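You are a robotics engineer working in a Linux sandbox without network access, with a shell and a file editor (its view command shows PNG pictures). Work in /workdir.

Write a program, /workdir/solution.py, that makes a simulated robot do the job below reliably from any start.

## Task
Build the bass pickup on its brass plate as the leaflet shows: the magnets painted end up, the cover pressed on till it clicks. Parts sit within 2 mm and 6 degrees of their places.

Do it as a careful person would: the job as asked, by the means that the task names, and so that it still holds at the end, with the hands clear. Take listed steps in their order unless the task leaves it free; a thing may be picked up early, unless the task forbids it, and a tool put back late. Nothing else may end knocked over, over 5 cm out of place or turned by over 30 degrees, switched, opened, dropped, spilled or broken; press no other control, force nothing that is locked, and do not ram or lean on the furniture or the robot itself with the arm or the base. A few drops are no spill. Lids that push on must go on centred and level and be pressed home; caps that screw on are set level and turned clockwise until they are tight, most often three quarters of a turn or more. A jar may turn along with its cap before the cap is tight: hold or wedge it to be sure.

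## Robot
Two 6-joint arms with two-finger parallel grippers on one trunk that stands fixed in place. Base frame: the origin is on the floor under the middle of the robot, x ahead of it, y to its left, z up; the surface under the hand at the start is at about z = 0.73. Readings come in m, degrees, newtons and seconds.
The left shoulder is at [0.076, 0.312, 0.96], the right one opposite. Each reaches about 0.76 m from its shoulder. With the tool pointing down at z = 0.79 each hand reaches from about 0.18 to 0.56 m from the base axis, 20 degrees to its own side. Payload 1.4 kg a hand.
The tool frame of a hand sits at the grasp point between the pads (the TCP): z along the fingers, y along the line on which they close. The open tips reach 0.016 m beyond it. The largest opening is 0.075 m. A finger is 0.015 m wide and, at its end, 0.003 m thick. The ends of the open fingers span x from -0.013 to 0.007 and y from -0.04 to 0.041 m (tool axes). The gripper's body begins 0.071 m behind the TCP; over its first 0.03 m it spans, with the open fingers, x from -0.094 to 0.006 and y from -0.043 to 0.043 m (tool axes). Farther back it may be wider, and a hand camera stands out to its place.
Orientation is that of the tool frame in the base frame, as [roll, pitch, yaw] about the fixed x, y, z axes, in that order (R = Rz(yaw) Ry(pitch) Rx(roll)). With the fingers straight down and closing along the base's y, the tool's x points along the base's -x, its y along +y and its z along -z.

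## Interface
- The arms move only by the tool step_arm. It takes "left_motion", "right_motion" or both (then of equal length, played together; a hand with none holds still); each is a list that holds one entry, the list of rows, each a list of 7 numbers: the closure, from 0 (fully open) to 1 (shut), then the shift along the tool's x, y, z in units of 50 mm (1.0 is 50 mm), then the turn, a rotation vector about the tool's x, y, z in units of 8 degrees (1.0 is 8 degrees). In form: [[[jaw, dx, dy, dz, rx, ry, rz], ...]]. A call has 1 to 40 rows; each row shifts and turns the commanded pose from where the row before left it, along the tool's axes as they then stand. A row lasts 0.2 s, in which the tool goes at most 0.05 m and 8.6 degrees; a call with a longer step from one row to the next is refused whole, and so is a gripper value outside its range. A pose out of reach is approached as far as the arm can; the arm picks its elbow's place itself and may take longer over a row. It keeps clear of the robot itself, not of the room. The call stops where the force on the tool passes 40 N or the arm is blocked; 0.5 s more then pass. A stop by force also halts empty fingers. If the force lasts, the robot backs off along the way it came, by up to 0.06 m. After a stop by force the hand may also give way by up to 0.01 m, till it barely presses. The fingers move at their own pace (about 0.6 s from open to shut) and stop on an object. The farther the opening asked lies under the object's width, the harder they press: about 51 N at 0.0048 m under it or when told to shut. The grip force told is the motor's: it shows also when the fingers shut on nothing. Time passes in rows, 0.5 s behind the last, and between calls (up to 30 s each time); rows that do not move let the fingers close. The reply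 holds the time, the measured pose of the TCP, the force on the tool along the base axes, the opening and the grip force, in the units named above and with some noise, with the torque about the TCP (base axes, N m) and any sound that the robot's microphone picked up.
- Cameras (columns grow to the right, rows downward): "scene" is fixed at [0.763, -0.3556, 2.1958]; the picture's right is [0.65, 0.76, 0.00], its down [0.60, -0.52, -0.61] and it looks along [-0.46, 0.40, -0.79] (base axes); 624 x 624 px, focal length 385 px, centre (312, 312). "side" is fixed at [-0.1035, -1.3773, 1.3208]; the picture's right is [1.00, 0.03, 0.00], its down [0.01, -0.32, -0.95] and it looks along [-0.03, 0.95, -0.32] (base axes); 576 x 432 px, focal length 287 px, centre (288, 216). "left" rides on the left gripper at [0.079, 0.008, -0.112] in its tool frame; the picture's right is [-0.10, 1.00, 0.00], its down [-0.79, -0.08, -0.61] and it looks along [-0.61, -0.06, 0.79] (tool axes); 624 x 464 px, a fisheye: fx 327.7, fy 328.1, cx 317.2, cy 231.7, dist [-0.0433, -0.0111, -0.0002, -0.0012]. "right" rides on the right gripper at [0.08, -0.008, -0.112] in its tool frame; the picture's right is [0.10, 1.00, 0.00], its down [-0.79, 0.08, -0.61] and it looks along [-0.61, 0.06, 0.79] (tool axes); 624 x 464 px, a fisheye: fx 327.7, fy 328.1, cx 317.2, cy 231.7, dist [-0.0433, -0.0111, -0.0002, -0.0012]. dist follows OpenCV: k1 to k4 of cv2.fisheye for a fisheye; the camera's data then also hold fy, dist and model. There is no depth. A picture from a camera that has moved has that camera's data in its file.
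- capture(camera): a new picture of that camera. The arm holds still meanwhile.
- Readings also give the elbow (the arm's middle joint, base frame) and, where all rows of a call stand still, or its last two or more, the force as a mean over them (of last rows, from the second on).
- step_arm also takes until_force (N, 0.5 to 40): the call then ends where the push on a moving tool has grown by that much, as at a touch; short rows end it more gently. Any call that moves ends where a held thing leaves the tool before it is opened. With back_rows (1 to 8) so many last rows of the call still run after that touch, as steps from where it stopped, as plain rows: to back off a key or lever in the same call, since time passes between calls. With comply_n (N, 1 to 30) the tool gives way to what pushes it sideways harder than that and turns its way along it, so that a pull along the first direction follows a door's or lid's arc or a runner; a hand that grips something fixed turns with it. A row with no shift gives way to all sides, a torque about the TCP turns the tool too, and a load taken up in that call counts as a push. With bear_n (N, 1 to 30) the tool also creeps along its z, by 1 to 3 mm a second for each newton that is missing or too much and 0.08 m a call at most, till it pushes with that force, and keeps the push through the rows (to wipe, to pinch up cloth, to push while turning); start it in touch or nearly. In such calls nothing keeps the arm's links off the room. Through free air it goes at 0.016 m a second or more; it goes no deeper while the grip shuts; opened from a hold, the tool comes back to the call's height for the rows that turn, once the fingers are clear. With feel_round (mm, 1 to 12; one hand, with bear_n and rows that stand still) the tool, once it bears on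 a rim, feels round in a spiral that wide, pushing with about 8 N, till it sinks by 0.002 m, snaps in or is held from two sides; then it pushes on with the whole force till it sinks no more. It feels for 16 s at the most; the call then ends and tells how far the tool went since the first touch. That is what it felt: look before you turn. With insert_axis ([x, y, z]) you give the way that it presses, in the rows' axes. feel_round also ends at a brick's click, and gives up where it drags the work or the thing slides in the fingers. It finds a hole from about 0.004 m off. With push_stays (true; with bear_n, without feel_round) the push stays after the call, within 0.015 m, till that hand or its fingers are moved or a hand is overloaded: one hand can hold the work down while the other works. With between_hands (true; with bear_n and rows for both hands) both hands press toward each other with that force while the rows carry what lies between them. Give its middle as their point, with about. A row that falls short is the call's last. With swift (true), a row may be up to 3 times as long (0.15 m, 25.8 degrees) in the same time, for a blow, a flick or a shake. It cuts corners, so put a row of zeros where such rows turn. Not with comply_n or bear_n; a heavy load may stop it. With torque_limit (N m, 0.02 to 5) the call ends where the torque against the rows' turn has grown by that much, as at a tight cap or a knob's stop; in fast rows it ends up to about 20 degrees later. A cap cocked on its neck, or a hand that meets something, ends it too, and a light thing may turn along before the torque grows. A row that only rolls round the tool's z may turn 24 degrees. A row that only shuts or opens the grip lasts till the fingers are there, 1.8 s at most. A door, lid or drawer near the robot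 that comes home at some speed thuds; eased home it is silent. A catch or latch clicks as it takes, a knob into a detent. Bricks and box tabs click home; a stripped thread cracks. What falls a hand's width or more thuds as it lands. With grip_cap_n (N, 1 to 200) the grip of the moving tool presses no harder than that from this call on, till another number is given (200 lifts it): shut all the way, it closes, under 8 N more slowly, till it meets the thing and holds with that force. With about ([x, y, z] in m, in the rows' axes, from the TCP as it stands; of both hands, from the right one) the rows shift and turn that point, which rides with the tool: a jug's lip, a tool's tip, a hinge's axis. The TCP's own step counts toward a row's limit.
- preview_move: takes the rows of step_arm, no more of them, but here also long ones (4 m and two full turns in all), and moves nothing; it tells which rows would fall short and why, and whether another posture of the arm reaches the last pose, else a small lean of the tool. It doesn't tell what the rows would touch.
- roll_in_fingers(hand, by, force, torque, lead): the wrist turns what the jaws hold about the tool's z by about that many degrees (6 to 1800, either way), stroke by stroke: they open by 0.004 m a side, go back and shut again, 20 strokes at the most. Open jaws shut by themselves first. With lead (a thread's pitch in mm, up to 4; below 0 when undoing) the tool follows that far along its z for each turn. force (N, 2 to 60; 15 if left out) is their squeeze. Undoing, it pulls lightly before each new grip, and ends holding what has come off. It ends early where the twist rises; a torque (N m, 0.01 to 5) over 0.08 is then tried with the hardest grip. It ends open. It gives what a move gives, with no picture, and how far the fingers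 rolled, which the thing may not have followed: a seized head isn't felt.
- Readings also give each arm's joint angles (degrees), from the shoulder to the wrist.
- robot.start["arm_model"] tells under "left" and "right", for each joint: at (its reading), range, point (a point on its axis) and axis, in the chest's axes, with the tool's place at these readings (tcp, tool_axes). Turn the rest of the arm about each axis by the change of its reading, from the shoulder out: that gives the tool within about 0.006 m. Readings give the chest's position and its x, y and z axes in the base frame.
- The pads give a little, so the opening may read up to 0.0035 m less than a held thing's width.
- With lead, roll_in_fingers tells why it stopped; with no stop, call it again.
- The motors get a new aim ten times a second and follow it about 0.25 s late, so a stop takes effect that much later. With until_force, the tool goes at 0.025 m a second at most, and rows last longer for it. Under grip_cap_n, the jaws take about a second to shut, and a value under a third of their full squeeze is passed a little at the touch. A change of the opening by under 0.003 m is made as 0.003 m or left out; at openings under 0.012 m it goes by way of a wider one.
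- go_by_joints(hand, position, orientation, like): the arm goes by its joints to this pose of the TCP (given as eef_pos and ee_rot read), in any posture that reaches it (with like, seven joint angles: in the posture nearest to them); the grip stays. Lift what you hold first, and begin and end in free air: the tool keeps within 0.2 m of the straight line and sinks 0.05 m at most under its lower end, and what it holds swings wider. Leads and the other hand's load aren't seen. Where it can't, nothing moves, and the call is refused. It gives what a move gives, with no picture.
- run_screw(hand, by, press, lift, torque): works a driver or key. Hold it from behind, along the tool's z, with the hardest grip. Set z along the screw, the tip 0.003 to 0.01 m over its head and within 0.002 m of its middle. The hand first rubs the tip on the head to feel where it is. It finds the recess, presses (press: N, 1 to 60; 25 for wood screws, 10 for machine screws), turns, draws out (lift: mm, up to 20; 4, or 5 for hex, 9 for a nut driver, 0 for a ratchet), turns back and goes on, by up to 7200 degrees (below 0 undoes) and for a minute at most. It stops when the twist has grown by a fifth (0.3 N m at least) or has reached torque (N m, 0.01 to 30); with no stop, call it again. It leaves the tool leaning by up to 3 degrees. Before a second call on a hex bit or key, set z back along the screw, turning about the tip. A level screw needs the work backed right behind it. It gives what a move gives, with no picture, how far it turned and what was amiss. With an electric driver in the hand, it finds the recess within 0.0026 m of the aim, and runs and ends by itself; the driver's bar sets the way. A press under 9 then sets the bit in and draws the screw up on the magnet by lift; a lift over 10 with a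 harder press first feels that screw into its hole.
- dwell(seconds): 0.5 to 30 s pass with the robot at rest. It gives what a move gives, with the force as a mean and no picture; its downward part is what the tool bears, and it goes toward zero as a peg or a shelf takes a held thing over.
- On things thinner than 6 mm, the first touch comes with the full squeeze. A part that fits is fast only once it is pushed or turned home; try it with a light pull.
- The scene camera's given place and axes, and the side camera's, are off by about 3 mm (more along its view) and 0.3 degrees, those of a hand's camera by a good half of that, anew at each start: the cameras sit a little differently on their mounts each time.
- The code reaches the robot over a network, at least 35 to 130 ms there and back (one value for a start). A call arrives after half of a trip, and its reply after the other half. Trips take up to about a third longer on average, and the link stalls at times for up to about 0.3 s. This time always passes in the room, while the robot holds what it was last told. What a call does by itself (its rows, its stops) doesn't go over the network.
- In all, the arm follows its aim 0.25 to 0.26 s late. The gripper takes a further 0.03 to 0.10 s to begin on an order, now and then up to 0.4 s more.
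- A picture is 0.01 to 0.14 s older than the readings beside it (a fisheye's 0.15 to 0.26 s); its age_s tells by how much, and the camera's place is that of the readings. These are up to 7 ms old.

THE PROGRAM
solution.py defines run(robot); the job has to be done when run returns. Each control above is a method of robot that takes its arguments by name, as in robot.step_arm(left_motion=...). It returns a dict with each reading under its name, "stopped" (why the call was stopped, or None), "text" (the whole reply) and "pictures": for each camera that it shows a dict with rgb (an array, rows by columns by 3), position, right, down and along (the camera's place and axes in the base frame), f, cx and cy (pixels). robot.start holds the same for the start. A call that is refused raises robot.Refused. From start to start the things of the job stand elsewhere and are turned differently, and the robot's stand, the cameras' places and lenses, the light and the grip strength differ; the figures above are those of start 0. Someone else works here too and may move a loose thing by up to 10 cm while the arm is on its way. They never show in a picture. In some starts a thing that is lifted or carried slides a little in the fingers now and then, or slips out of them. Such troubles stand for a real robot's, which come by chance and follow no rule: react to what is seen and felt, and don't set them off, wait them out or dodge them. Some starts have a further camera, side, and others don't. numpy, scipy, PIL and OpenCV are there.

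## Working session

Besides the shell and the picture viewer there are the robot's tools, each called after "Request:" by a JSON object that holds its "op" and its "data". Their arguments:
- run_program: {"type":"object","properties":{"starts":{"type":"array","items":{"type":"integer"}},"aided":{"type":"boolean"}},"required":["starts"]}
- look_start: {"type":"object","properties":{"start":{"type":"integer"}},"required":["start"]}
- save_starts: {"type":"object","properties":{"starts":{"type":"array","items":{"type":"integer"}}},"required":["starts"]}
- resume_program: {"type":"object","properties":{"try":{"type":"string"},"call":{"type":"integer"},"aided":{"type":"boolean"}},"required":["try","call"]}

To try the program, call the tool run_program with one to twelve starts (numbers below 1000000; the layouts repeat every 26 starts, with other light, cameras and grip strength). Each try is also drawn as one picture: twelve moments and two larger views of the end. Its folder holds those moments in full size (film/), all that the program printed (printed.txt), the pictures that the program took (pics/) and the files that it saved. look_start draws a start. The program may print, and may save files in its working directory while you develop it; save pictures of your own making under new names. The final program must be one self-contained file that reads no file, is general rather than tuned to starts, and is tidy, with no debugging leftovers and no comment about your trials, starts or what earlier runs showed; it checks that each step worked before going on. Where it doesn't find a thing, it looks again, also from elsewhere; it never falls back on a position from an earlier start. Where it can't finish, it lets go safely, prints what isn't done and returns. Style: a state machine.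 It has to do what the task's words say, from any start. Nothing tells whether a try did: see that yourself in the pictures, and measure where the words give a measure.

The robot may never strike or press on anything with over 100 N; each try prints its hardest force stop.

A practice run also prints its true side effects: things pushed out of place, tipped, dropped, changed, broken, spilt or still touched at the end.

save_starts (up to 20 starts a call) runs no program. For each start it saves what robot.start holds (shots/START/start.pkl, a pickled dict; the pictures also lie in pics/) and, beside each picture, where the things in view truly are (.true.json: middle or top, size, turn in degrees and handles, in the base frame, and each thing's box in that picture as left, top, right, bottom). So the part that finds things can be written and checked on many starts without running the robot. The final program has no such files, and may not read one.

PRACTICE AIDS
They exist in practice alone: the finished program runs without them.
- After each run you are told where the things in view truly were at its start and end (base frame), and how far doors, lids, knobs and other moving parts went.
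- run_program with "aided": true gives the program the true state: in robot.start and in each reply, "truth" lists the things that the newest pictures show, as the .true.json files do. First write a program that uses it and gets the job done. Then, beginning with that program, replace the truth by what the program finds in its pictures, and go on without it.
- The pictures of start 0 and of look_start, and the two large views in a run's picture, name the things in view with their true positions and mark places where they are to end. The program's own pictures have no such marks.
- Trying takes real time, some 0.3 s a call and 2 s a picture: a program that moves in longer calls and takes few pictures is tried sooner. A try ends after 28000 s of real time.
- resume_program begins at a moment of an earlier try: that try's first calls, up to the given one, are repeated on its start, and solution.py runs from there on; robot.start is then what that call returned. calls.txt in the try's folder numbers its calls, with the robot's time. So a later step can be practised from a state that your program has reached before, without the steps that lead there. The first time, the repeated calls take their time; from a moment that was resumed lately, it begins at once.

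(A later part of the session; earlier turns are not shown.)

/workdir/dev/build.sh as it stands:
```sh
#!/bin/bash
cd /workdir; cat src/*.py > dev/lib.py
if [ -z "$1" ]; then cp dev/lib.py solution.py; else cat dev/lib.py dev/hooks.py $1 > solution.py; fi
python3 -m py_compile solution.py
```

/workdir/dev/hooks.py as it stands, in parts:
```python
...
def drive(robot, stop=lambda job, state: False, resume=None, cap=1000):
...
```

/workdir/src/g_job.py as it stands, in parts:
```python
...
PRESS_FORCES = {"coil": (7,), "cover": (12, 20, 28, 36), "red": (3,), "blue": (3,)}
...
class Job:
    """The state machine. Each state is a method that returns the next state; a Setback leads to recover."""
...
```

```bash
cd /workdir && cat src/e_bench.py
```

```text
class Part:
    """A coil, magnet, cover or the plate. seat is the place in the pickup that it has taken.

    A toppled coil lies on its side. A toppled magnet counts as a little bar, with y toward its painted end.
    """

    def __init__(self, kind, pose, seat=None, toppled=False):
        self.kind, self.pose, self.seat, self.toppled = kind, pose, seat, toppled
        self.round = kind in MAGNETS and not toppled
        self.size = np.array(SIZES[kind])[[0, 1, 2] if not toppled else [0, 2, 1] if kind in MAGNETS else [2, 1, 0]]
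        self.seen_from = np.inf
        heights = (0, -self.size[2])
        if self.round:
            self.outline = np.vstack([circle(0, 0, z, self.size[0] / 2, ANY, 8)[:, :3] for z in heights])
        else:
            self.outline = box_corners(*centred(self.size[:2] / 2), heights)

    @property
    def middle(self):
        return place(self.pose, (0, 0, -self.size[2] / 2))

    @property
    def painted_end(self):
        """A magnet's end face, with z out of it."""
        return self.pose @ frame(self.size * (0, 0.5, -0.5), turn(X, -90)) if self.toppled else self.pose

    def gap_to(self, points):
        local = place(inv(self.pose), points) + (0, 0, self.size[2] / 2)
        if self.round:
            local = np.c_[norm(local[:, :2], axis=1), np.zeros(len(local)), local[:, 2]]
        return gap_to_box(local, self.size / 2)

    def width_for(self, grip):
        """How wide the part is between the fingers of a hand at this pose in its frame."""
        return self.size[0] if self.round else self.size[:2] @ np.abs(grip[:2, 1]) / norm(grip[:2, 1])

    def spun(self, pose, spin):
        """A pose for this part, turned about the vertical through its middle."""
        return turned_about(pose, place(pose, (0, 0, -self.size[2] / 2)), turn(Z, spin))

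    def level(self, height):
        self.pose = flat(*self.pose[:2, 3], height, yaw_of(self.pose))


def gap_to_box(points, half):
    beyond = np.abs(points) - half
    return norm(np.maximum(beyond, 0), axis=1) + np.minimum(beyond.max(1), 0)


class Seat:
    """A place in the pickup, given on the plate."""

    def __init__(self, kind, x, y):
        self.kind = kind
        self.on_plate = frame((x, y, SIZES[kind][2]))


SEATS = ([Seat("coil", x, 0) for x in (ROW_X, -ROW_X)]
         + [Seat(colour, x, y * side) for colour, y in (("red", HOLE_YS[2]), ("blue", HOLE_YS[3]))
            for x in (ROW_X, -ROW_X) for side in (-1, 1)]
         + [Seat("cover", 0, 0)])
WANTED = {kind: sum(seat.kind == kind for seat in SEATS) for kind in ("coil", "cover", *MAGNETS)}
FIXTURES = [((0, 0, TABLE - 50), (2000, 2000, 50)), ((0, 0, TABLE / 2), (*BOARD_HALF, -TABLE / 2)),
            ((0, np.mean(RACK_Y), 0), (RACK_X[1], np.ptp(RACK_Y) / 2, RACK_TOP)), ((0, 0, 0), (33.4, 62.5, NEST_TOP))]
NEARBY = sorted(itertools.product(range(-70, 71, 7), range(-70, 71, 7), [0]), key=norm)[:317]
NEST = frame((0, 0, PLATE_TOP))


class Bench:
    """What is known of the things on the bench, kept up to date from the hand cameras."""

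    def __init__(self):
        self.plate = Part("plate", NEST)
        self.parts = []
        self.leaflet = np.inf
        self.last_loss, self.astray = None, set()

    def count(self, kind):
        return sum(part.kind == kind for part in self.parts)

    def missing(self):
        return [kind for kind, number in WANTED.items() if self.count(kind) < number]

    def forget(self, part):
        self.parts = [other for other in self.parts if other is not part]
        self.last_loss = part.pose[:2, 3]
        self.astray.add(part.kind)

    def taker_of(self, seat):
        return next((part for part in self.parts if part.seat is seat), None)

    def pose_of(self, goal):
        """The pose of a seat or of a free spot; a magnet's seat goes by the coil that takes it."""
        if not isinstance(goal, Seat):
            return goal
        pose = self.plate.pose @ goal.on_plate
        coils = [part for part in self.parts if part.kind == "coil" and part.seat]
        if goal.kind in MAGNETS and len(coils) == 2:
            holes = np.vstack([place(coil.pose, [(0, y, 0) for y in HOLE_YS]) for coil in coils])
            pose[:2, 3] = holes[norm(holes - pose[:3, 3], axis=1).argmin(), :2]
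        return pose

    def offset(self, part, goal):
        """How far beside and how far above its goal a part is, at its worst corner."""
        corners = np.zeros((1, 3)) if part.kind in MAGNETS else part.outline[part.outline[:, 2] == 0]
        actual = place(inv(self.pose_of(goal)) @ part.pose, corners)
        beside = min(norm(actual[:, :2] - way * corners[:, :2], axis=1).max() for way in (1, -1))
        return beside, actual[:, 2].max()

    def gap_to(self, points, but=None):
        """How near these points come to anything."""
        gaps = [gap_to_leaflet(points, self.leaflet).min() - 10]
        gaps += [gap_to_box(points - middle, half).min() for middle, half in FIXTURES]
        gaps += [part.gap_to(points).min() for part in (self.plate, *self.parts) if part is not but]
        return min(gaps)

    def mask(self, view, target=None):
        """Hides the gripper and the parts; with a target, only the parts that may be in front of it."""
        mask, eye = view.for_kind(view.blind, target and target.kind), view.pose[:3, 3]
        for part in self.parts:
            nearer = target and norm(part.middle - eye) < norm(target.middle - eye)
            if not target or part is not target and part.pose[2, 3] > target.pose[2, 3] + (-8 if nearer else 1):
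                view.cover_up(mask, place(part.pose, part.outline), 2)
        return mask

    def look(self, arm):
        """Takes a picture and brings the hand's pose and the parts' poses up to date."""
        view = View(arm.picture(), arm.pose @ arm.mount)
        view.hide_gripper(arm.pose, arm.opening)
        self.locate(arm, view)
        if arm.load:
            self.follow_load(arm, view)
        for part in (self.plate, *self.parts):
            if part is self.plate or part.seat:
                self.follow_seated(view, part)
            elif part is not arm.load:
                self.follow_loose(view, part)
        return view

    def locate(self, arm, view):
        """Finds from the board's edges where the camera is, trying nearby places if the expected one doesn't fit."""
        guess, best, most = view.pose, None, 0
        joints, share = arm.last_fit
        enough = min(share - 0.06, 0.92) if np.abs(arm.joints - joints).max() < 15 else 0.92
        for shift in NEARBY:
            reaches = (4, 3) if not best else (8, 5, 3) if best.share > 0.8 else (12, 8, 5, 3)
            fit = self.fit_board(arm, view, frame(shift) @ guess, reaches, np.repeat((5, 1), 3) * max(reaches[0] / 8, 1))
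            merit = (fit.met + 8) / (fit.shown + 16) - norm(fit.pose[:3, 3] - guess[:3, 3]) / 600
            if merit > most:
                best, most = fit, merit
            as_expected = not any(shift) and (best.share > enough or best.shown < 25)
            if as_expected or best.met > 0.95 * best.shown + 2 or norm(shift) > 35 and best.share > 0.8:
                break
        best = self.fit_board(arm, view, best.pose, (3, 2), (2, 2, 2, 1, 1, 1))
        view.located = best.met >= 25 and best.share > (0.72 if best.met > 90 else 0.83)
        view.misses_board = best.shown > 80 and best.share < 0.6 and guess[2, 3] > 75
        view.pose = best.pose if view.located else guess
        if view.located:
            arm.saw_itself_at(view.pose @ inv(arm.mount), 0.4 + 60 / best.met)
            arm.last_fit = (arm.joints, best.share)

    def fit_board(self, arm, view, camera, reaches, spread):
        """A fit whose pose is the camera's, starting from this one."""
        view.pose, tool = camera, camera @ inv(arm.mount)
        if arm.load:
            arm.load.pose = tool @ arm.load_in_hand
        fit = view.fit(np.eye(4), BOARD_EDGES, reaches, spread, self.mask(view), frame(tool[:3, 3]))
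        fit.pose = inv(fit.pose) @ camera
        return fit

    @staticmethod
    def share_in_view(view, part, mask):
        return view.is_clear(mask, view.pixels(place(part.pose, PART_EDGES[part.kind][:, :3]))).mean()

    def follow_seated(self, view, part):
        """Refits the plate, or a coil on it, within the play that it has. Magnets and cover go by their seats."""
        if part.kind not in ("plate", "coil"):
            part.pose = self.pose_of(part.seat)
        elif view.located and norm(part.middle - view.pose[:3, 3]) < CLOSE_VIEW:
            mask, height = self.mask(view, part), part.pose[2, 3]
            if self.share_in_view(view, part, mask) > 0.3:
                fit = view.fit(part.pose, PART_EDGES[part.kind], (4, 3, 2), (1, 1, 0.05, 0.05, 0.05, 1), mask)
                if fit.share > 0.75 and self.offset(Part(part.kind, fit.pose), part.seat or NEST)[0] < 1.6:
                    part.pose = fit.pose
                    part.level(height)

    def follow_loose(self, view, part):
        """Refits a coil or cover that lies in view, and forgets one that is no longer there."""
        distance = norm(part.middle - view.pose[:3, 3])
        close = distance < CLOSE_VIEW
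        if part.round or part.toppled or view.grazes(part.pose) or not (close or view.located and distance < part.seen_from):
            return
        edges, mask = PART_EDGES[part.kind], self.mask(view, part)
        in_view = self.share_in_view(view, part, mask)
        if in_view < (0.3 if close else 0.8):
            return
        spread = np.array((3, 3, 2, 3, 3, 3) if close else (3, 3, 0.2, 1, 1, 3))
        fit = view.fit(part.pose, edges, (4, 3, 2), spread, mask)
        if fit.share < 0.85 and close and in_view > 0.5:
            fit = max(fit, view.fit(part.pose, edges, (14, 10, 6, 4, 3, 2), spread, mask),
                      fit_roughly_known(view, part.kind, part.pose, mask), key=lambda fit: fit.met)
        if fit.share > (0.7 if close and in_view > 0.5 else 0.8):
            part.pose, part.seen_from = fit.pose, distance
        elif close and in_view > 0.7:
            self.forget(part)

    def follow_load(self, arm, view):
        """Refits the part in the hand, where it may have slid."""
        part, edges, mask = arm.load, PART_EDGES[arm.load.kind], view.blind
        guess, spread = arm.pose @ arm.load_in_hand, np.array((1.5, 0.3, 2, 1, 3, 1))
        if part.toppled:
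            part.pose = guess
            return
        if part.round:
            across_pads = place(arm.load_in_hand, edges[:, :3])[:, 1] - arm.load_in_hand[1, 3]
            edges, mask, spread = edges[np.abs(across_pads) < 3.2], 0 * mask, np.array((0.3, 0.1, 2, 0.01, 0.01, 0.01))
        pivot = arm.pose @ frame(GRIP_POINT)
        fit = view.fit(guess, edges, (4, 3, 2), spread, mask, pivot)
        if fit.share < 0.85:
            wide = view.fit(guess, edges, (14, 10, 6, 4, 3, 2), 2 * spread, mask, pivot)
            fit = wide if wide.met > 1.1 * fit.met else fit
        slid = not part.round or norm(fit.pose[:3, 3] - guess[:3, 3]) > 1.8
        part.pose = fit.pose if fit.share > 0.55 and slid else guess
        arm.load_in_hand = inv(arm.pose) @ part.pose

    @staticmethod
    def paint_at(view, pose, mask):
        """The paint of a magnet at this pose: "red", "blue", None or "hidden". Under glare its side tells."""
        eye, paint = place(inv(pose), view.pose[:3, 3]), "hidden"
        near = MAGNET_RADIUS * eye * (1, 1, 0) / norm(eye[:2])
        top = np.vstack([circle(0, 0, -1, radius, ANY, 8)[:, :3] for radius in (1.5, 3)])
        side = [turn(Z, angle) @ near - depth * Z for angle in (-40, -15, 15, 40) for depth in (1.5, 2.5)]
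        for points in (top, side):
            pixels = view.pixels(place(pose, points))
            if paint not in MAGNETS and view.is_clear(mask, pixels).mean() > 0.9:
                shares = painted(view.colours(pixels[None]))
                paint = next((colour for colour in MAGNETS if shares[colour].mean() > 0.5), None)
        return paint

    def fit_magnet(self, view, magnet, pose, spread, painted_length=PAINT_LENGTH):
        """Moves a magnet to where it shows near this pose, and tells whether it does."""
        edges = PART_EDGES[magnet.kind].copy()
        edges[:, 9] = painted_length
        fit = view.fit(pose, edges, (6, 4, 3, 2), (*spread, 0.01, 0.01, 0.01))
        paint = self.paint_at(view, fit.pose, view.blind)
        shows = fit.met > 12 and fit.share > (0.7 if paint in (magnet.kind, "hidden") else 0.9)
        magnet.pose = fit.pose if shows else magnet.pose
        return shows

    def confirm_standing(self, view, magnet):
        """Refits a magnet in the rack or on the board, or forgets it if its painted end isn't there."""
        if not self.fit_magnet(view, magnet, magnet.pose, (1.5, 1.5, 0.01)):
            if self.paint_at(view, magnet.pose, view.blind) not in (magnet.kind, "hidden"):
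                self.forget(magnet)

    def confirm_inserted(self, view, magnet, seat):
        """Finds how high a magnet stands in its hole, or forgets it if its painted end isn't there."""
        magnet.pose = home = self.pose_of(seat)
        protrusion = magnet.size[2] - SIZES["coil"][2]
        for rise in range(0, 13, 3):
            if self.fit_magnet(view, magnet, raised(home, rise), (0.3, 0.3, 1.0), min(protrusion + rise, PAINT_LENGTH)):
                return
        if self.paint_at(view, home, view.blind) not in (magnet.kind, "hidden"):
            self.forget(magnet)

    def search(self, view):
        """Adds a missing coil or cover that shows in this view, and magnets in the rack while none has gone astray."""
        self.search_for(view, "cover")
        self.search_for(view, "coil")
        pose = toppled_coil(view, self.mask(view)) if "coil" in self.missing() else None
        if pose is not None:
            coil, sight = Part("coil", pose, toppled=True), pose[:3, 3] - view.pose[:3, 3]
            coil.pose = frame(-sight / sight[2] * self.gap_to(place(pose, coil.outline))) @ pose
            self.parts.append(coil)
        for (x, y), colour in itertools.product(RACK_SLOTS, set(self.missing()) & set(MAGNETS) - self.astray):
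            pose = frame((x, y, SIZES[colour][2]))
            if self.count(colour) < WANTED[colour] and self.gap_to(pose[None, :3, 3]) > 3:
                if self.paint_at(view, pose, self.mask(view)) == colour:
                    self.parts.append(Part(colour, pose))

    def search_for(self, view, kind):
        """Adds missing upright coils or the cover. One that has gone astray may lie on the rack or on other parts."""
        parts, gripper = view.for_kind(self.mask(view), kind), view.for_kind(view.blind, kind)
        parts_and_rack = parts.copy()
        view.cover_up(parts_and_rack, box_corners(RACK_X, RACK_Y, (0, RACK_TOP)), 1)
        for passed_over, hidden in [(parts_and_rack, parts)] + [(gripper, gripper)] * (kind in self.astray):
            for guess in likely_places(view, kind, passed_over) if kind in self.missing() else ():
                fit = fit_roughly_known(view, kind, guess, hidden)
                sure = fit.share > {"cover": 0.7, "coil": 0.85}[kind] and fit.met > {"cover": 105, "coil": 94}[kind]
                new = all(part.gap_to(fit.pose[None, :3, 3])[0] > 5 for part in self.parts if part.kind == kind)
                if sure and new and kind in self.missing():
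                    self.parts.append(Part(kind, fit.pose))

    def search_for_strays(self, view, earlier):
        """Adds missing magnets whose paint shows in this view and in an earlier patch. Gives the patches left over."""
        left_over = []
        for colour in MAGNETS:
            mask = view.blind.copy()
            for magnet in (part for part in self.parts if part.kind == colour):
                paint = np.vstack([MAGNET_RIM, MAGNET_RIM - PAINT_LENGTH * Z])
                view.cover_up(mask, place(magnet.painted_end, paint)[::2], 2)
            for patch in paint_patches(view, colour, mask):
                strays = (self.account_for(patch, other) for other in earlier if colour in self.missing())
                magnet = next(filter(None, strays), None)
                if magnet:
                    self.parts.insert(0, magnet)
                elif colour in self.missing():
                    left_over.append(patch)
        return left_over

    def account_for(self, *patches):
        """The magnet, in a hole, standing or toppled, that best accounts for two patches, or None."""
        kind, point = patches[0].kind, patches[0].meets(patches[1])
        if point is None or any(part.gap_to(point[None])[0] < 0 for part in self.parts if part.kind in MAGNETS):
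            return None
        postures = [Part(kind, np.eye(4))] + [Part(kind, frame(rotation=turn(Z, yaw) @ turn(X, slope)), toppled=True)
                                              for yaw in range(0, 360, 10) for slope in (0, 20, -20)]
        for magnet in postures:
            magnet.pose = frame(point - place(magnet.painted_end, -PAINT_LENGTH / 2 * Z)) @ magnet.pose
            for _ in range(2):
                magnet.pose = frame(np.mean([patch.compare(magnet)[1] for patch in patches], 0)) @ magnet.pose
                magnet.pose = raised(magnet.pose, -self.gap_to(place(magnet.pose, magnet.outline)))
        postures += [Part(kind, frame((x, y, SIZES[kind][2]))) for x, y in RACK_SLOTS]
        postures += [Part(kind, self.pose_of(seat), seat) for seat in SEATS if seat.kind == kind and not self.taker_of(seat)]
        merits = [np.mean([patch.compare(magnet)[0] for patch in patches]) - tilt_of(magnet.pose) / 200 for magnet in postures]
        return postures[np.argmax(merits)] if max(merits) > 0.45 else None
```

```bash
cd /workdir && cat src/f_plan.py; cat dev/hooks.py; cat dev/r1.py dev/r12.py dev/drop.py
```

```text
def finger_points():
    """Points all over a finger, close together near its end."""
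    points = []
    for z in (17, 14, 11, 7, 3, -3, -10, -19, -27, -35):
        front, thickness = (np.interp(-z, -FINGER_FRONT[:, 2], FINGER_FRONT[:, i]) for i in (0, 1))
        back = np.interp(-z, -PAD_BACK[:, 2], PAD_BACK[:, 0])
        points += itertools.product(np.linspace(back, front, int(min((front - back) / 4, 7)) + 2), (0, thickness), [z])
    return np.array(points)


FINGER_POINTS = finger_points()
HOVER = 45.0
DEEP_GRIP, TOPPLED_GRIP, SHALLOW_GRIP, LEAST_GRIP = 8.5, 8.0, 3.5, 2.6
MAGNET_LEAN, COVER_LEAN = 13.0, (2.3, 4.4, 0)
PITCHES = (-24, -16, -8, 0, 10, 20, 28, 36, 42, 48, 54)
FREE_SPOTS = [(0, -130), (-45, -130), (45, -130), (0, -160), (-62, 0), (62, 0), (-68, 130), (68, 130)]


def hand_points(tool, opening):
    return place(tool, np.vstack([*both_fingers(FINGER_POINTS, opening), HAND_EDGES]))


def grip_at(yaw, pitch, depth, offset=0.0):
    """The tool's pose on a part's top face, with the fingers' lowest points this far below it."""
    axes = hand_axes(yaw, pitch)
    position = -axes @ (PAD_END.mean(0) + 0.08 * pitch * X)
    position[2] = -depth - (PAD_END @ axes.T)[:, 2].min()
    return frame(position + (0, offset, 0), axes)


def grip_family(depth, pitches, offsets, sides=((90, -90),), awkwardness=0):
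    """Grips as (awkwardness, depth, pitch, offset along the part, yaws to choose from). The first pitch is the best."""
    return [(awkwardness + 0.35 * abs(pitch - pitches[0]) + abs(offset), depth, pitch, offset, yaws)
            for pitch, offset, yaws in itertools.product(pitches, offsets, sides)]


def depth_of(grip):
    return -place(grip, PAD_END)[:, 2].min()


class Move:
    """How a part gets from where it lies to its goal, which is a seat or a free spot.

    The hand, opened to the width opening, takes the part at pick and then holds it at hold (both in
    the part's frame). At the goal the part is turned by spin. To find its seat, a magnet or the cover
    is tipped by the rotation vector lean and drawn along way. Then the hand opens to the width release.
    In a move with no goal, the shut fingertips rest on the part at hold, to press it or drag it along way.
    """

    def __init__(self, arm, part, goal, pitch, hold):
        self.arm, self.part, self.goal, self.pitch, self.hold = arm, part, goal, pitch, hold
        self.pick = self.opening = self.spin = self.lean = self.way = self.release = None
        self.to_seat = isinstance(goal, Seat)
        self.stands_up = part.toppled and goal is not None and tilt_of(goal) > 45


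class Planner:
    """Chooses hands and postures that are in reach, clear of other things and give the camera a good view."""

    def __init__(self, arms, bench):
        self.arms, self.bench = arms, bench
        self.failures, self.picks = [], {}

    @staticmethod
    def strain(arm, tool, heights=(0, HOVER)):
        slack = arm.slack(tool, heights)
        return np.inf if slack < 2 else 100 / slack

    def room(self, tool, part, width, extras):
        """The widest opening, by one of these extras, with which the hand stays clear, and a cost for being near things."""
        for extra in extras:
            gap = self.bench.gap_to(hand_points(tool, width + extra), but=part)
            if gap > 1.0 and width + extra <= FULL_OPENING:
                return width + extra, 8 / gap + 30 / extra
        return None, np.inf

    def viewpoint(self, point, distance=100, pitches=(-20, 0, 20), shunned=()):
        """A hand and a pose from which its camera looks down on a point, away from the shunned places."""
        options = [(np.inf, -1, None, None)]
        for arm, pitch, yaw in itertools.product(self.arms, pitches, range(-120, 121, 30)):
            axes = hand_axes(yaw, pitch)
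            tool = frame(point - axes @ (0, 0, distance), axes)
            if self.bench.gap_to(hand_points(tool, FULL_OPENING)) > 0.3 * distance:
                sameness = sum(max(120 - norm((tool @ arm.mount)[:3, 3] - eye), 0) for eye in shunned)
                options.append((abs(pitch - pitches[0]) + sameness + self.strain(arm, tool, (0,)), len(options), arm, tool))
        return min(options)[2:]

    def plan_touch(self, part, point=(0, 0, 0)):
        """The cost of putting the shut fingertips on a point of a part's top face, and that move or None."""
        least, best, spot = np.inf, None, frame(place(part.pose, point))
        for pitch, arm, yaw in itertools.product(sorted(PITCHES, key=abs), self.arms, range(-180, 180, 15)):
            cost, tool = abs(pitch) / 2 + self.dislike(arm, pitch), spot @ grip_at(yaw, pitch, 0)
            gap = self.bench.gap_to(hand_points(tool, 0), but=part) if cost < least else 0
            if gap > 1:
                cost += 15 / gap + self.strain(arm, tool)
                if cost < least:
                    least, best = cost, Move(arm, part, None, pitch, inv(part.pose) @ tool)
        return least, best

    def plan_drag(self, part):
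        """A move that draws a toppled coil over by an edge, or a coil or cover toward the arm by an end, or None."""
        least, best = np.inf, None
        for point in np.outer((1, -1), 5 * X if part.toppled else 30 * Y):
            cost, move = self.plan_touch(part, point)
            if not move:
                continue
            outward = move.arm.outward_at(part.pose)
            ways = [turn(Z, angle) @ (-40 * outward) for angle in (0, 35, -35, 70, -70)]
            drawn = place(part.pose, point + box_corners((-8, 8), (-40, 0, 40) if part.toppled else (-10, 10), [-7]))
            for way in [part.pose[:3, :3] @ (5 * point)] if part.toppled else ways:
                total = cost + way @ outward / 2 - 20 * min(self.bench.gap_to(drawn + way, but=part), 2)
                if total < least:
                    least, best, move.way = total, move, way
        return best

    def dislike(self, arm, pitch):
        """A cost for postures like those that have just failed."""
        return sum(6 / (1 + abs(pitch - move.pitch) / 5) for move in self.failures if move.arm is arm)

    def beside_a_coil(self, part, goal):
        return part.kind == "coil" and isinstance(goal, Seat) and any(other.seat for other in self.bench.parts)

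    def drop(self, move, hold):
        """How far above its goal a part that is held so has to be let go, because the fingers land on a coil."""
        if self.beside_a_coil(move.part, move.goal):
            return depth_of(hold)
        if move.part.round and move.to_seat:
            return depth_of(hold) + 1.5 + SIZES["coil"][2] - move.part.size[2]
        return 0.0

    def plan_pick(self, move, offset, yaws):
        """Chooses how the hand comes to the part, and gives the cost. A part that lies askew turns as the fingers shut."""
        part, depth, best = move.part, depth_of(move.hold), (np.inf, move.hold, None, None)
        skews = (0,) if part.round or move.to_seat or move.stands_up else (0, -15, 15, -30, 30)
        key = (part, move.arm, move.pitch, depth, offset, yaws, skews)
        rolls = (0,) if part.round else (0, -6, 6, -12, 12, -18, 18)
        for skew, roll, yaw in () if key in self.picks else itertools.product(skews, rolls, yaws):
            hold = grip_at(yaw, move.pitch, depth, offset * np.sign(yaw))
            width, cost = part.width_for(hold), abs(roll) + abs(skew)
            if cost < best[0] and np.radians(abs(roll)) * width / 2 < depth - 2.3:
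                twist = turn(Z, yaw + skew) @ turn(X, roll) @ turn(Z, -yaw)
                pick = turned_about(hold, (0, offset * np.sign(yaw), -depth / 2), twist)
                width = min(width + abs(skew) / 2, part.width_for(pick))
                opening, crowding = self.room(part.pose @ pick, part, width, (14, 9, 6, 4))
                cost += crowding + (self.strain(move.arm, part.pose @ pick) if cost + crowding < best[0] else 0)
                best = (cost, hold, pick, opening) if cost < best[0] else best
        cost, move.hold, move.pick, move.opening = self.picks.setdefault(key, best)
        return cost

    def plan_entry(self, move, tool):
        """The cost, lean and way of the best entry for a part that is home when the tool is at this pose."""
        if move.part.kind == "coil" or not move.to_seat:
            return 0.0, None, None
        if move.part.round:
            entries = [(sign * MAGNET_LEAN * tool[:3, 1], sign * np.cross(tool[:3, 1], Z)) for sign in (-1, 1)]
        else:
            entries = [(np.array([y, -x, 0]) * COVER_LEAN, np.array([x, y, 0]) / 2) for x in (1, -1) for y in (1, -1)]
        foot, options = self.bench.pose_of(move.goal)[:3, 3] - move.part.size[2] * Z, []
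        for rank, (lean, way) in enumerate(entries):
            entering = raised(turned_about(tool, foot, from_rotvec(lean)), SIZES["coil"][2])
            options.append(((self.strain(move.arm, entering, (0, 25)) + rank) / 2, lean, way))
        return min(options, key=lambda option: option[0])

    def plan_placing(self, move):
        """Chooses how the held part is brought to its goal, and gives the cost."""
        arm, part, pose, least = move.arm, move.part, self.bench.pose_of(move.goal), np.inf
        drop, clearance = self.drop(move, move.hold), 1.3 * self.beside_a_coil(part, move.goal)
        spins = range(-180, 180, 20) if part.round or move.stands_up else (0,) if part.toppled else (-180, 0)
        for spin in spins:
            tool = part.spun(pose, spin) @ move.hold
            cost = self.strain(arm, raised(tool, drop)) + abs(spin) / 60 * part.round
            if cost < least:
                strain, lean, way = self.plan_entry(move, tool)
                release, crowding = self.room(raised(tool, drop + clearance), part, part.width_for(move.hold),
                                              (6, 4) if move.to_seat else (14, 9, 6))
                if cost + strain + crowding < least:
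                    least = cost + strain + crowding
                    move.spin, move.lean, move.way, move.release = spin, lean, way, release
        return least

    def grips(self, part, goal):
        """The grips that suit a move."""
        usual = [pitch for pitch in PITCHES if pitch <= 42]
        if part.toppled and tilt_of(goal) > 45:
            return grip_family(TOPPLED_GRIP, (-41, -37), (2.5,), [(90,)])
        if part.toppled:
            return grip_family(TOPPLED_GRIP, usual, (0,), [(90,), (-90,), (0,), (180,)])
        if part.round:
            return grip_family(DEEP_GRIP, usual, (0,), [range(-100, 260, 20)])
        shallow = grip_family(SHALLOW_GRIP, (0, -24, -16, -8, 10, 20, 28), (0, -8, 8), awkwardness=40)
        if self.beside_a_coil(part, goal):
            return shallow
        if isinstance(goal, Seat):
            return grip_family(DEEP_GRIP, usual, (0, -8, 8, -16, 16)) + shallow
        return grip_family(DEEP_GRIP, PITCHES, (0, -10, 10, -20, 20, -30, 30)) + shallow

    def plan(self, part, goal):
        """The cost of the best move of a part to its goal, and that move or None."""
        grips = [(awkwardness + self.dislike(arm, pitch), arm, depth, pitch, offset, yaws)
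                 for arm in self.arms for awkwardness, depth, pitch, offset, yaws in self.grips(part, goal)]
        least, best = np.inf, None
        for awkwardness, arm, depth, pitch, offset, yaws in sorted(grips, key=lambda grip: grip[0]):
            if awkwardness + 20 > least:
                break
            move = Move(arm, part, goal, pitch, grip_at(yaws[0], pitch, depth, offset))
            if move.stands_up or awkwardness + self.plan_placing(move) + 6 < least:
                cost = awkwardness + self.plan_pick(move, offset, yaws)
                cost += self.plan_placing(move) if cost < least else 0
                if cost < least:
                    least, best = cost, move
        return least, best

    def free_spots(self, part):
        """Poses on the board where a part has room to be put down as it is."""
        yaws = (0,) if part.round else range(-180, 180, 45) if part.toppled else (0, 45, -45, 90)
        for (x, y), yaw in itertools.product(FREE_SPOTS, yaws):
            pose = flat(x, y, part.size[2], yaw)
            ground = box_corners(*[np.linspace(-half, half, 12) for half in part.size[:2] / 2], [7 - part.size[2]])
            points = place(pose, ground)
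            if (np.abs(points[:, :2]) < BOARD_HALF).all() and self.bench.gap_to(points, but=part) > 6.9:
                yield pose

    def plan_onward(self, part, seat):
        """Plans the move of a part to its seat or, if it has toppled, to a spot where it stands up."""
        if not part.toppled:
            return self.plan(part, seat)
        spots = [spot @ inv(part.painted_end) @ part.pose for spot in self.free_spots(Part(part.kind, part.pose))]
        plans = (self.plan(part, spot) for spot in sorted(spots, key=lambda spot: spot[0, 3])[:3])
        return next((plan for plan in plans if plan[1]), (np.inf, None))

    def plan_detour(self, part, seat):
        """The move of a part to a spot from which it can be taken onward, or None."""
        detours = []
        for spot in self.free_spots(part):
            onward = self.plan_onward(Part(part.kind, spot, toppled=part.toppled), seat)[0]
            cost, move = self.plan(part, spot) if onward < np.inf else (np.inf, None)
            detours += [(cost + onward, len(detours), move)] if move else []
            if len(detours) == 5:
                break
        return min(detours)[2] if detours else None

    def plan_for(self, seat):
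        """A move that fills a seat, or one that brings a part nearer to that, or None.

        Only the first coil can be gripped deep, so that should be the one that is harder to reach.
        """
        parts, self.picks = [part for part in self.bench.parts if part.kind == seat.kind and not part.seat], {}
        if seat.kind == "coil":
            if any(part.toppled for part in parts):
                return self.plan_drag(next(part for part in parts if part.toppled))
            plans = [plan for plan in (self.plan_onward(part, seat) for part in parts) if plan[1]]
            if plans:
                return max(plans, key=lambda plan: plan[0])[1]
        moves = (self.plan_onward(part, seat)[1] or self.plan_detour(part, seat) for part in parts)
        return next(filter(None, moves), None) or (None if seat.kind in MAGNETS else self.plan_drag(parts[0]))


# ---- dev hooks
import pickle as _pk, time as _time, os as _os, traceback as _tb
np.set_printoptions(precision=2, suppress=True, linewidth=200)
SEEN = {}; _F = open('log.txt', 'w'); _os.makedirs('ov', exist_ok=True); _os.makedirs('ck', exist_ok=True)
def say(*a): print(*a, file=_F, flush=True)
class Counted:
    def __init__(s, r): s.r = r; s.n = 0; s.start = r.start; s.Refused = r.Refused; s.truth = r.start.get('truth'); s.t = 0
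    def __getattr__(s, k):
        if k.startswith('__'): raise AttributeError(k)
        def f(**kw):
            s.n += 1; r = getattr(s.r, k)(**kw); s.truth = r.get('truth', s.truth); s.t = r.get('time', s.t)
            odd = [l for l in r['text'].split('\n') if l and not l.startswith(('time', 'left_', 'right_', 'chest', 'truth', 'left joints', 'right joints', 'stops so far')) and 'allow a turn' not in l and k != 'capture']
            if odd or r.get('stopped'): say('   TEXT', s.n, r.get('stopped'), odd)
            return r
        return f
def nm(p): return p.kind + '~' * getattr(p, 'toppled', 0) + '(%.1f %.1f %.1f y%.1f t%.1f)' % (*p.pose[:3, 3], yaw_of(p.pose), tilt_of(p.pose))
_fit = View.fit
def _fit2(self, pose, edges, *a, **k):
    f = _fit(self, pose, edges, *a, **k)
    self.__dict__.setdefault('fits', []).append((next((n for n, e in PART_EDGES.items() if e is edges), 'board' if edges is BOARD_EDGES else 'held' if len(edges) < 20 else '?'), f))
    return f
View.fit = _fit2
_picture = Arm.picture
def _pic(self):
    self.last_picture = _picture(self); return self.last_picture
Arm.picture = _pic
def overlay(bench, view, rgb, name):
    im = cv2.resize(rgb[..., ::-1], None, fx=2, fy=2, interpolation=cv2.INTER_CUBIC)
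    for pose, e, c in [(np.eye(4), BOARD_EDGES, (255, 255, 0))] + [(p.pose, PART_EDGES[p.kind], (0, 255, 0)) for p in [bench.plate] + bench.parts]:
        px = view.pixels(place(pose, e[:, :3]))
        for q in px[view.is_clear(view.blind, px)]: cv2.circle(im, tuple(int(v) for v in np.round((q * 2 + .5) * 4)), 3, c, -1, cv2.LINE_AA, 2)
    cv2.imwrite(name, im[::-1, ::-1], [1, 88])
_look = Bench.look
def _look2(self, arm):
    before = arm.pose; n0 = list(self.parts)
    pre = _pk.dumps((self, {k: v for k, v in arm.__dict__.items() if k not in ('robot', 'last_picture')}))
    v = _look(self, arm); n = arm.robot.n
    _pk.dump((pre, arm.last_picture, arm.reading, arm.joints, arm.opening), open('ck/look%04d.pkl' % n, 'wb'))
    last = {}
    for k, f in v.fits: last.setdefault(k, []).append('%d/%d' % (f.met, f.shown))
    say(' look', n, arm.side[0], 'ok' if v.located else 'LOST', 'corr', difference(arm.pose, before), 'op %.1f' % arm.opening, ' '.join(k + ':' + ','.join(x if len(x) < 4 else x[:1] + ['..%d..' % len(x)] + x[-1:]) for k, x in last.items() if k != '?'),
        ('load ' + nm(arm.load) + ' ' + str(arm.load_in_hand[:3, 3]) ) if arm.load else '', ['GONE ' + nm(p) for p in n0 if p not in self.parts] or '')
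    if getattr(arm, 'wanted', None) is not None:
        g = frame(GRIP_POINT); say('  MISS', difference(arm.pose @ g, arm.wanted @ g), 'lead', difference(arm.aim, arm.reading)[:3]); arm.wanted = None
    for t in (arm.robot.truth or []) if hasattr(arm.robot, 'truth') else []:
        if 'cover' in t['name'] or 'board' in t['name'] and 'kit' in t['name']:
            c = np.array(t['centre']) * 1000; o = SEEN.get(t['name'])
            if o is not None and norm(c - o) > 1.9 and not (arm.load and arm.load.kind == 'cover'): say('  TRUTH moved', t['name'], o, c)
            if o is None or norm(c - o) > 1.9: SEEN[t['name']] = c
    overlay(self, v, arm.last_picture['rgb'], 'ov/%04d.jpg' % n)
    return v
Bench.look = _look2
_desc = Arm.descend
def _desc2(self, pose, *a, **k):
    self.wanted = pose; _desc(self, pose, *a, **k)
Arm.descend = _desc2
_take = Arm.take_readings
_M = open('moves.pkl', 'wb')
def _take2(self, reply):
    _take(self, reply)
    if hasattr(self, 'aim'): _pk.dump(('move', self.side, self.robot.n, reply['time'], self.aim, self.reading, self.joints, self.force, self.opening, None), _M); _M.flush()
Arm.take_readings = _take2
_saw = Arm.saw_itself_at
def _saw2(self, pose, doubt):
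    _pk.dump(('saw', self.side, self.robot.n, self.robot.t, pose, self.reading, self.joints, self.world, doubt, self.load and self.load.kind), _M); _saw(self, pose, doubt)
Arm.saw_itself_at = _saw2
_offset = Bench.offset
def _offset2(self, part, goal):
    r = _offset(self, part, goal)
    if part in self.parts: say('  OFF', part.kind, np.array(r), (part.pose - self.pose_of(goal))[:3, 3], 't%.1f' % tilt_of(part.pose))
    return r
Bench.offset = _offset2
_aim = Arm.aim_at
def _aim2(self, *aims, pace):
    self.wanted = None; _aim(self, *aims, pace=pace)
    if abs(self.force[2]) > 7: say('  FORCE', self.robot.n, self.force, difference(self.aim, self.reading))
Arm.aim_at = _aim2
_acc = Bench.account_for
def _acc2(self, *patches):
    m = _acc(self, *patches)
    if m: say('  STRAY', nm(m), '*' if m.seat else '', 'middle', m.middle)
    return m
Bench.account_for = _acc2
_bp = between_pads
def between_pads(in_hand, hold):
    r = _bp(in_hand, hold); say('  DEPTH %.1f of %.1f' % (depth_of(inv(r)), depth_of(hold))); return r
def describe(m):
    if m.goal is None: return '%s %s pitch %.0f at %s way %s' % (m.arm.side, nm(m.part), m.pitch, (m.part.pose @ m.hold)[:3, 3], m.way)
    return '%s %s pitch %.0f open %.0f spin %.0f way %s %s' % (m.arm.side, nm(m.part), m.pitch, m.opening, m.spin, m.way, '' if isinstance(m.goal, Seat) else 'STAGE %s%s' % (m.goal[:2, 3], ' UP' * int(m.stands_up)))
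def drive(robot, stop=lambda job, state: False, resume=None, cap=1000):
    robot = Counted(robot)
    if resume:
        job, name, robot.n, seats = _pk.load(open(resume, 'rb')); SEATS[:] = seats
        job.robot = robot
        for a in job.arms: a.robot = robot; a.flank = 1 if a.side == 'left' else -1
        job.bench.__dict__.setdefault('astray', set()); job.planner.picks = {}
        for p in job.bench.parts + [job.bench.plate]: p.__dict__.setdefault('toppled', False); p.__dict__.setdefault('round', p.kind in MAGNETS)
        if job.move and not hasattr(job.move, 'to_seat'): job.move.to_seat = isinstance(job.move.goal, Seat); job.move.stands_up = False
        state = getattr(job, name)
    else:
        job = Job(robot); state = job.get_ready
    try:
        while state and not stop(job, state) and robot.t < cap:
            job.robot = None; job.trouble = str(job.trouble)
            for a in job.arms: a.robot = None; a.last_picture = None
            _pk.dump((job, state.__name__, robot.n, SEATS), open('ck/%04d_%s.pkl' % (robot.n, state.__name__), 'wb'))
            job.robot = robot
            for a in job.arms: a.robot = robot
            say('STATE', robot.n, 't%.0f' % robot.t, state.__name__, describe(job.move) if state.__name__ in ('approach', 'drag') else ('!! %s %s' % (job.setbacks, job.trouble)) if state.__name__ in ('recover', 'finish') else '')
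            if state.__name__ in ('choose', 'finish'): say('  parts', *[nm(p) + ('*' if p.seat else '') for p in [job.bench.plate] + job.bench.parts if p.kind not in MAGNETS], 'leaflet', job.bench.leaflet, 'magnets', sum(p.kind in MAGNETS for p in job.bench.parts))
            state = job.step(state)
    except Exception:
        say(_tb.format_exc()); print(_tb.format_exc()[-400:])
    return job
import sys as _sys, types as _ty
_m = _ty.ModuleType('lib'); _m.__dict__.update(globals()); _sys.modules['lib'] = _m
for _c in (Job, Arm, Bench, Part, Seat, Move, Planner, Kinematics, ReadingError): _c.__module__ = 'lib'
def run(robot):
    drive(robot, cap=1500)
RNG = None; SPAN = (0.3, 1.0); TIMES = 1
def play(self, aims, **options):
    k = getattr(self, 'drop_at', None)
    if k is None: return _play(self, aims, **options)
    self.drop_at = None; rows, commanded = [], self.aim; k = min(int(k * len(aims)), len(aims) - 1); aims = aims[:k + 5]
    if len(aims) > 40: _play(self, aims[:-30]); k -= len(aims) - 30; aims = aims[-30:]; commanded = self.aim
    c = round(1 - (self.load.size[0] + 10) / 75, 3)
    for i, aim in enumerate(aims):
        step = inv(commanded) @ aim; row = np.round(np.r_[step[:3, 3] / 50, to_rotvec(step[:3, :3]) / 8], 3)
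        commanded = commanded @ frame(row[:3] * 50, from_rotvec(row[3:] * 8)); rows.append([1.0 if i < k else c] + row.tolist())
    self.take_readings(self.robot.step_arm(**{self.side + "_motion": [rows]})); self.aim = commanded; self.closure = c
    self.take_readings(self.robot.dwell(seconds=0.7))
    say('DROPPED', self.load.kind, 'at row', k, 'of', len(aims), 'hand', self.pose[:3, 3])
_play = Arm.play; Arm.play = play
DONE = []; _travel = Job.travel
def travel(self, arm, pose):
    global RNG
    RNG = RNG or np.random.default_rng(int(abs(arm.joints.sum()) * 1000))
    m = self.move
    if arm.load and m.to_seat and SEATS.index(m.goal) in DROPS and DONE.count(SEATS.index(m.goal)) < TIMES:
        DONE.append(SEATS.index(m.goal)); self.use(arm); self.rise(arm); arm.drop_at = RNG.uniform(*SPAN)
    _travel(self, arm, pose)
Job.travel = travel
DROPS = (10,); TIMES = 2; SPAN = (0.15, 1.0)
def run(robot):
    drive(robot, cap=1500)
RNG = None; SPAN = (0.3, 1.0); TIMES = 1
def play(self, aims, **options):
    k = getattr(self, 'drop_at', None)
    if k is None: return _play(self, aims, **options)
    self.drop_at = None; rows, commanded = [], self.aim; k = min(int(k * len(aims)), len(aims) - 1); aims = aims[:k + 5]
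    if len(aims) > 40: _play(self, aims[:-30]); k -= len(aims) - 30; aims = aims[-30:]; commanded = self.aim
    c = round(1 - (self.load.size[0] + 10) / 75, 3)
    for i, aim in enumerate(aims):
        step = inv(commanded) @ aim; row = np.round(np.r_[step[:3, 3] / 50, to_rotvec(step[:3, :3]) / 8], 3)
        commanded = commanded @ frame(row[:3] * 50, from_rotvec(row[3:] * 8)); rows.append([1.0 if i < k else c] + row.tolist())
    self.take_readings(self.robot.step_arm(**{self.side + "_motion": [rows]})); self.aim = commanded; self.closure = c
    self.take_readings(self.robot.dwell(seconds=0.7))
    say('DROPPED', self.load.kind, 'at row', k, 'of', len(aims), 'hand', self.pose[:3, 3])
_play = Arm.play; Arm.play = play
DONE = []; _travel = Job.travel
def travel(self, arm, pose):
    global RNG
    RNG = RNG or np.random.default_rng(int(abs(arm.joints.sum()) * 1000))
    m = self.move
    if arm.load and m.to_seat and SEATS.index(m.goal) in DROPS and DONE.count(SEATS.index(m.goal)) < TIMES:
        DONE.append(SEATS.index(m.goal)); self.use(arm); self.rise(arm); arm.drop_at = RNG.uniform(*SPAN)
    _travel(self, arm, pose)
Job.travel = travel
```

```bash
cd /workdir && cat dev/res.sh dev/r9.py; ls runs | tail -40; ls runs/027_start74/ck | grep -v look | tail -12; df -h . | tail -1
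```

```text
#!/bin/bash
# res.sh devfile RUN CALL STATE [seed]
cd /workdir; f=$(ls /workdir/runs/$2/ck/$(printf %04d $3)_$4.pkl) || exit 1
sed "s#'RESUME'#'$f'#; s#'SEED'#'${5:-0}'#" $1 > /tmp/rr.py; dev/build.sh /tmp/rr.py
def run(robot):
    drive(robot, resume='RESUME', cap=1400)
021_start9
022_start27
023_start7
024_start27
025_start55
025_start56
025_start57
025_start60
025_start62
025_start63
025_start64
025_start65
025_start67
025_start69
025_start70
025_start71
026_start20
026_start21
026_start22
026_start23
026_start24
026_start25
026_start26
026_start33
027_start52
027_start59
027_start72
027_start73
027_start74
027_start75
027_start76
027_start77
028_start101
028_start59
028_start72
028_start82
028_start85
028_start88
028_start89
028_start98
0388_choose.pkl
0396_surround.pkl
0399_grasp.pkl
0403_carry.pkl
0409_slip_in.pkl
0452_release.pkl
0456_choose.pkl
0456_press.pkl
0468_recover.pkl
0470_choose.pkl
0470_finish.pkl
0472_report.pkl
/dev/vda        252G   20G   62G  24% /
```

```bash
cd /workdir && cat > dev/r14.py <<'EOF'
_press = Job.press; PRESSED = []
def press(self):
    self.__dict__.setdefault('eyes', {})
    PRESS_FORCES['cover'] = (12, 20, 28, 36) if PRESSED else (2,)
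    if not self.proud: PRESSED.append(1)
    return _press(self)
Job.press = press
def run(robot):
    drive(robot, resume='RESUME', cap=1400)
EOF
dev/res.sh dev/r14.py 027_start74 456 press; tail -30 runs/027_start74/log.txt | cut -c1-220
```

```text
 look 430 r ok corr [ 0.06 -0.2   0.15  0.03  0.09  0.04] op 48.7 board:223/224,223/224 cover:95/174,96/174 load cover(1.5 1.2 23.5 y-0.1 t1.2) [ 0.96  0.04 10.87] 
  OFF cover [2.2  5.89] [2.05 0.61 4.93] t1.2
 look 434 r ok corr [-0.25  0.09 -0.38  0.05  0.03  0.09] op 48.7 board:210/211,210/211 cover:135/174,136/174 load cover(-2.5 1.0 38.0 y-0.0 t5.0) [ 0.99  0.06 10.91] 
  MISS [ 1.31  3.02  0.03  0.22 -0.12  0.12] lead [-1.02 -2.08 -3.5 ]
 look 438 r ok corr [ 0.72 -0.83  0.29 -0.07 -0.09 -0.14] op 48.7 board:225/225,225/225 cover:105/173,104/173 load cover(1.0 0.7 23.6 y-0.2 t0.6) [ 0.97  0.03 10.84] 
  OFF cover [1.58 5.57] [1.55 0.09 5.02] t0.6
 look 441 r ok corr [-0.04  0.33  0.41  0.06 -0.03  0.03] op 48.7 board:225/225,225/225 cover:105/174,107/174 load cover(1.1 0.7 23.5 y-0.2 t0.8) [ 0.96  0.05 10.82] 
  OFF cover [1.66 5.6 ] [1.63 0.11 4.94] t0.8
 look 445 r ok corr [-0.61  0.88 -0.28 -0.04  0.1   0.06] op 48.7 board:198/201,198/200 cover:135/173,133/173 load cover(-3.9 -2.6 38.0 y-0.2 t5.0) [ 0.93  0.   10.92] 
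  MISS [ 0.93  0.42  0.04  0.05  0.15 -0.05] lead [-1.5   0.13 -3.51]
 look 449 r ok corr [ 0.49 -0.51 -0.06 -0.02 -0.07 -0.06] op 48.7 board:223/225,223/225 cover:101/173,104/174 load cover(1.1 0.1 23.4 y-0.1 t0.7) [ 0.99  0.04 10.76] 
  OFF cover [1.77 5.39] [ 1.62 -0.49  4.82] t0.7
 look 452 r ok corr [-0.05 -0.52  0.11  0.07 -0.05 -0.06] op 48.7 board:225/226,225/226 cover:75/173,84/173 load cover(0.8 0.4 20.6 y-0.1 t0.9) [ 0.99  0.04 10.76] 
  OFF cover [1.47 2.75] [ 1.36 -0.17  1.98] t0.9
STATE 452 t677 release 
 look 456 r ok corr [ 0.02  1.2   0.41 -0.03 -0.04  0.07] op 54.7 board:226/228,224/226  
STATE 456 t681 choose 
  parts plate(-0.6 0.6 2.6 y-0.2 t0.0) coil(-11.8 0.8 16.6 y0.4 t0.0)* coil(10.7 0.1 16.6 y0.2 t0.0)* cover(-0.6 0.6 18.6 y-0.2 t0.0)* leaflet 173.20000000000002 magnets 8
STATE 456 t681 press 
 look 462 l ok corr [-0.21 -0.67  0.13 -0.01 -0.04  0.14] op 0.0 board:262/269,261/269  
 look 465 l ok corr [-0.05 -0.58  0.06 -0.04  0.03 -0.12] op 0.0 board:247/264,250/264  
  MISS [ 1.54 -2.08  1.68 -0.18 -0.14  0.2 ] lead [-0.85 -4.41 -3.2 ]
  FORCE 467 [-0.2 -0.6 12.8] [-49.05  27.49 -62.87   7.57  11.33   0.27]
   TEXT 468 stopped in row 9 (left hand): the arm was blocked (hand on something outside); the commanded pose is now the measured one ['heard: snap', 'stopped in row 9 (left hand): the arm was blocked (hand on something 
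STATE 468 t713 recover !! 1 stopped in row 9 (left hand): the arm was blocked (hand on something outside); the commanded pose is now the measured one
STATE 470 t715 choose 
  parts plate(-0.6 0.6 2.6 y-0.2 t0.0) coil(-11.8 0.8 16.6 y0.4 t0.0)* coil(10.7 0.1 16.6 y0.2 t0.0)* cover(-0.6 0.6 18.6 y-0.2 t0.0)* leaflet 173.20000000000002 magnets 8
STATE 470 t715 finish !! 1 stopped in row 9 (left hand): the arm was blocked (hand on something outside); the commanded pose is now the measured one
  parts plate(-0.6 0.6 2.6 y-0.2 t0.0) coil(-11.8 0.8 16.6 y0.4 t0.0)* coil(10.7 0.1 16.6 y0.2 t0.0)* cover(-0.6 0.6 18.6 y-0.2 t0.0)* leaflet 173.20000000000002 magnets 8
STATE 472 t720 report 
```

Request:
{"op": "resume_program", "data": {"try": "027_start74", "call": 456, "aided": true}}

```text
start 74: the program ran to its end; ended at 1091 s after 176 calls; force stops 0; side effects: none; picture: runs/029_start74/film.png
truly, at the start (base frame, m): wound coil middle [0.638, -0.033, 0.746], turned 45.0 degrees; wound coil middle [0.517, -0.114, 0.746], turned 86.0 degrees; red pole magnet middle [0.526, 0.115, 0.749], turned -90.0 degrees; blue pole magnet middle [0.526, 0.179, 0.748], turned -90.0 degrees; red pole magnet middle [0.526, 0.147, 0.749], turned -90.0 degrees; black pickup cover middle [0.498, -0.223, 0.745], turned -77.0 degrees; brass pickup plate middle [0.55, 0.0, 0.743], turned -90.0 degrees; pickup kit board middle [0.55, 0.0, 0.738], turned -90.0 degrees
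truly, at the end (base frame, m): wound coil middle [0.559, 0.003, 0.749], turned 90.0 degrees; wound coil middle [0.537, 0.002, 0.749], turned 90.0 degrees; black pickup cover middle [0.548, 0.003, 0.751], turned 90.0 degrees; yellow band t-shirt middle [0.655, 0.464, 0.765], its own corners (two of the hem, then the upper outer ends) [[0.65, 0.383, 0.732], [0.632, 0.459, 0.731], [0.753, 0.48, 0.731], [0.582, 0.403, 0.733]], the middle of its top edge [0.708, 0.556, 0.732], 17% lying open
Not done: 1 of 1 cover parts not in place (not found: cover).
```

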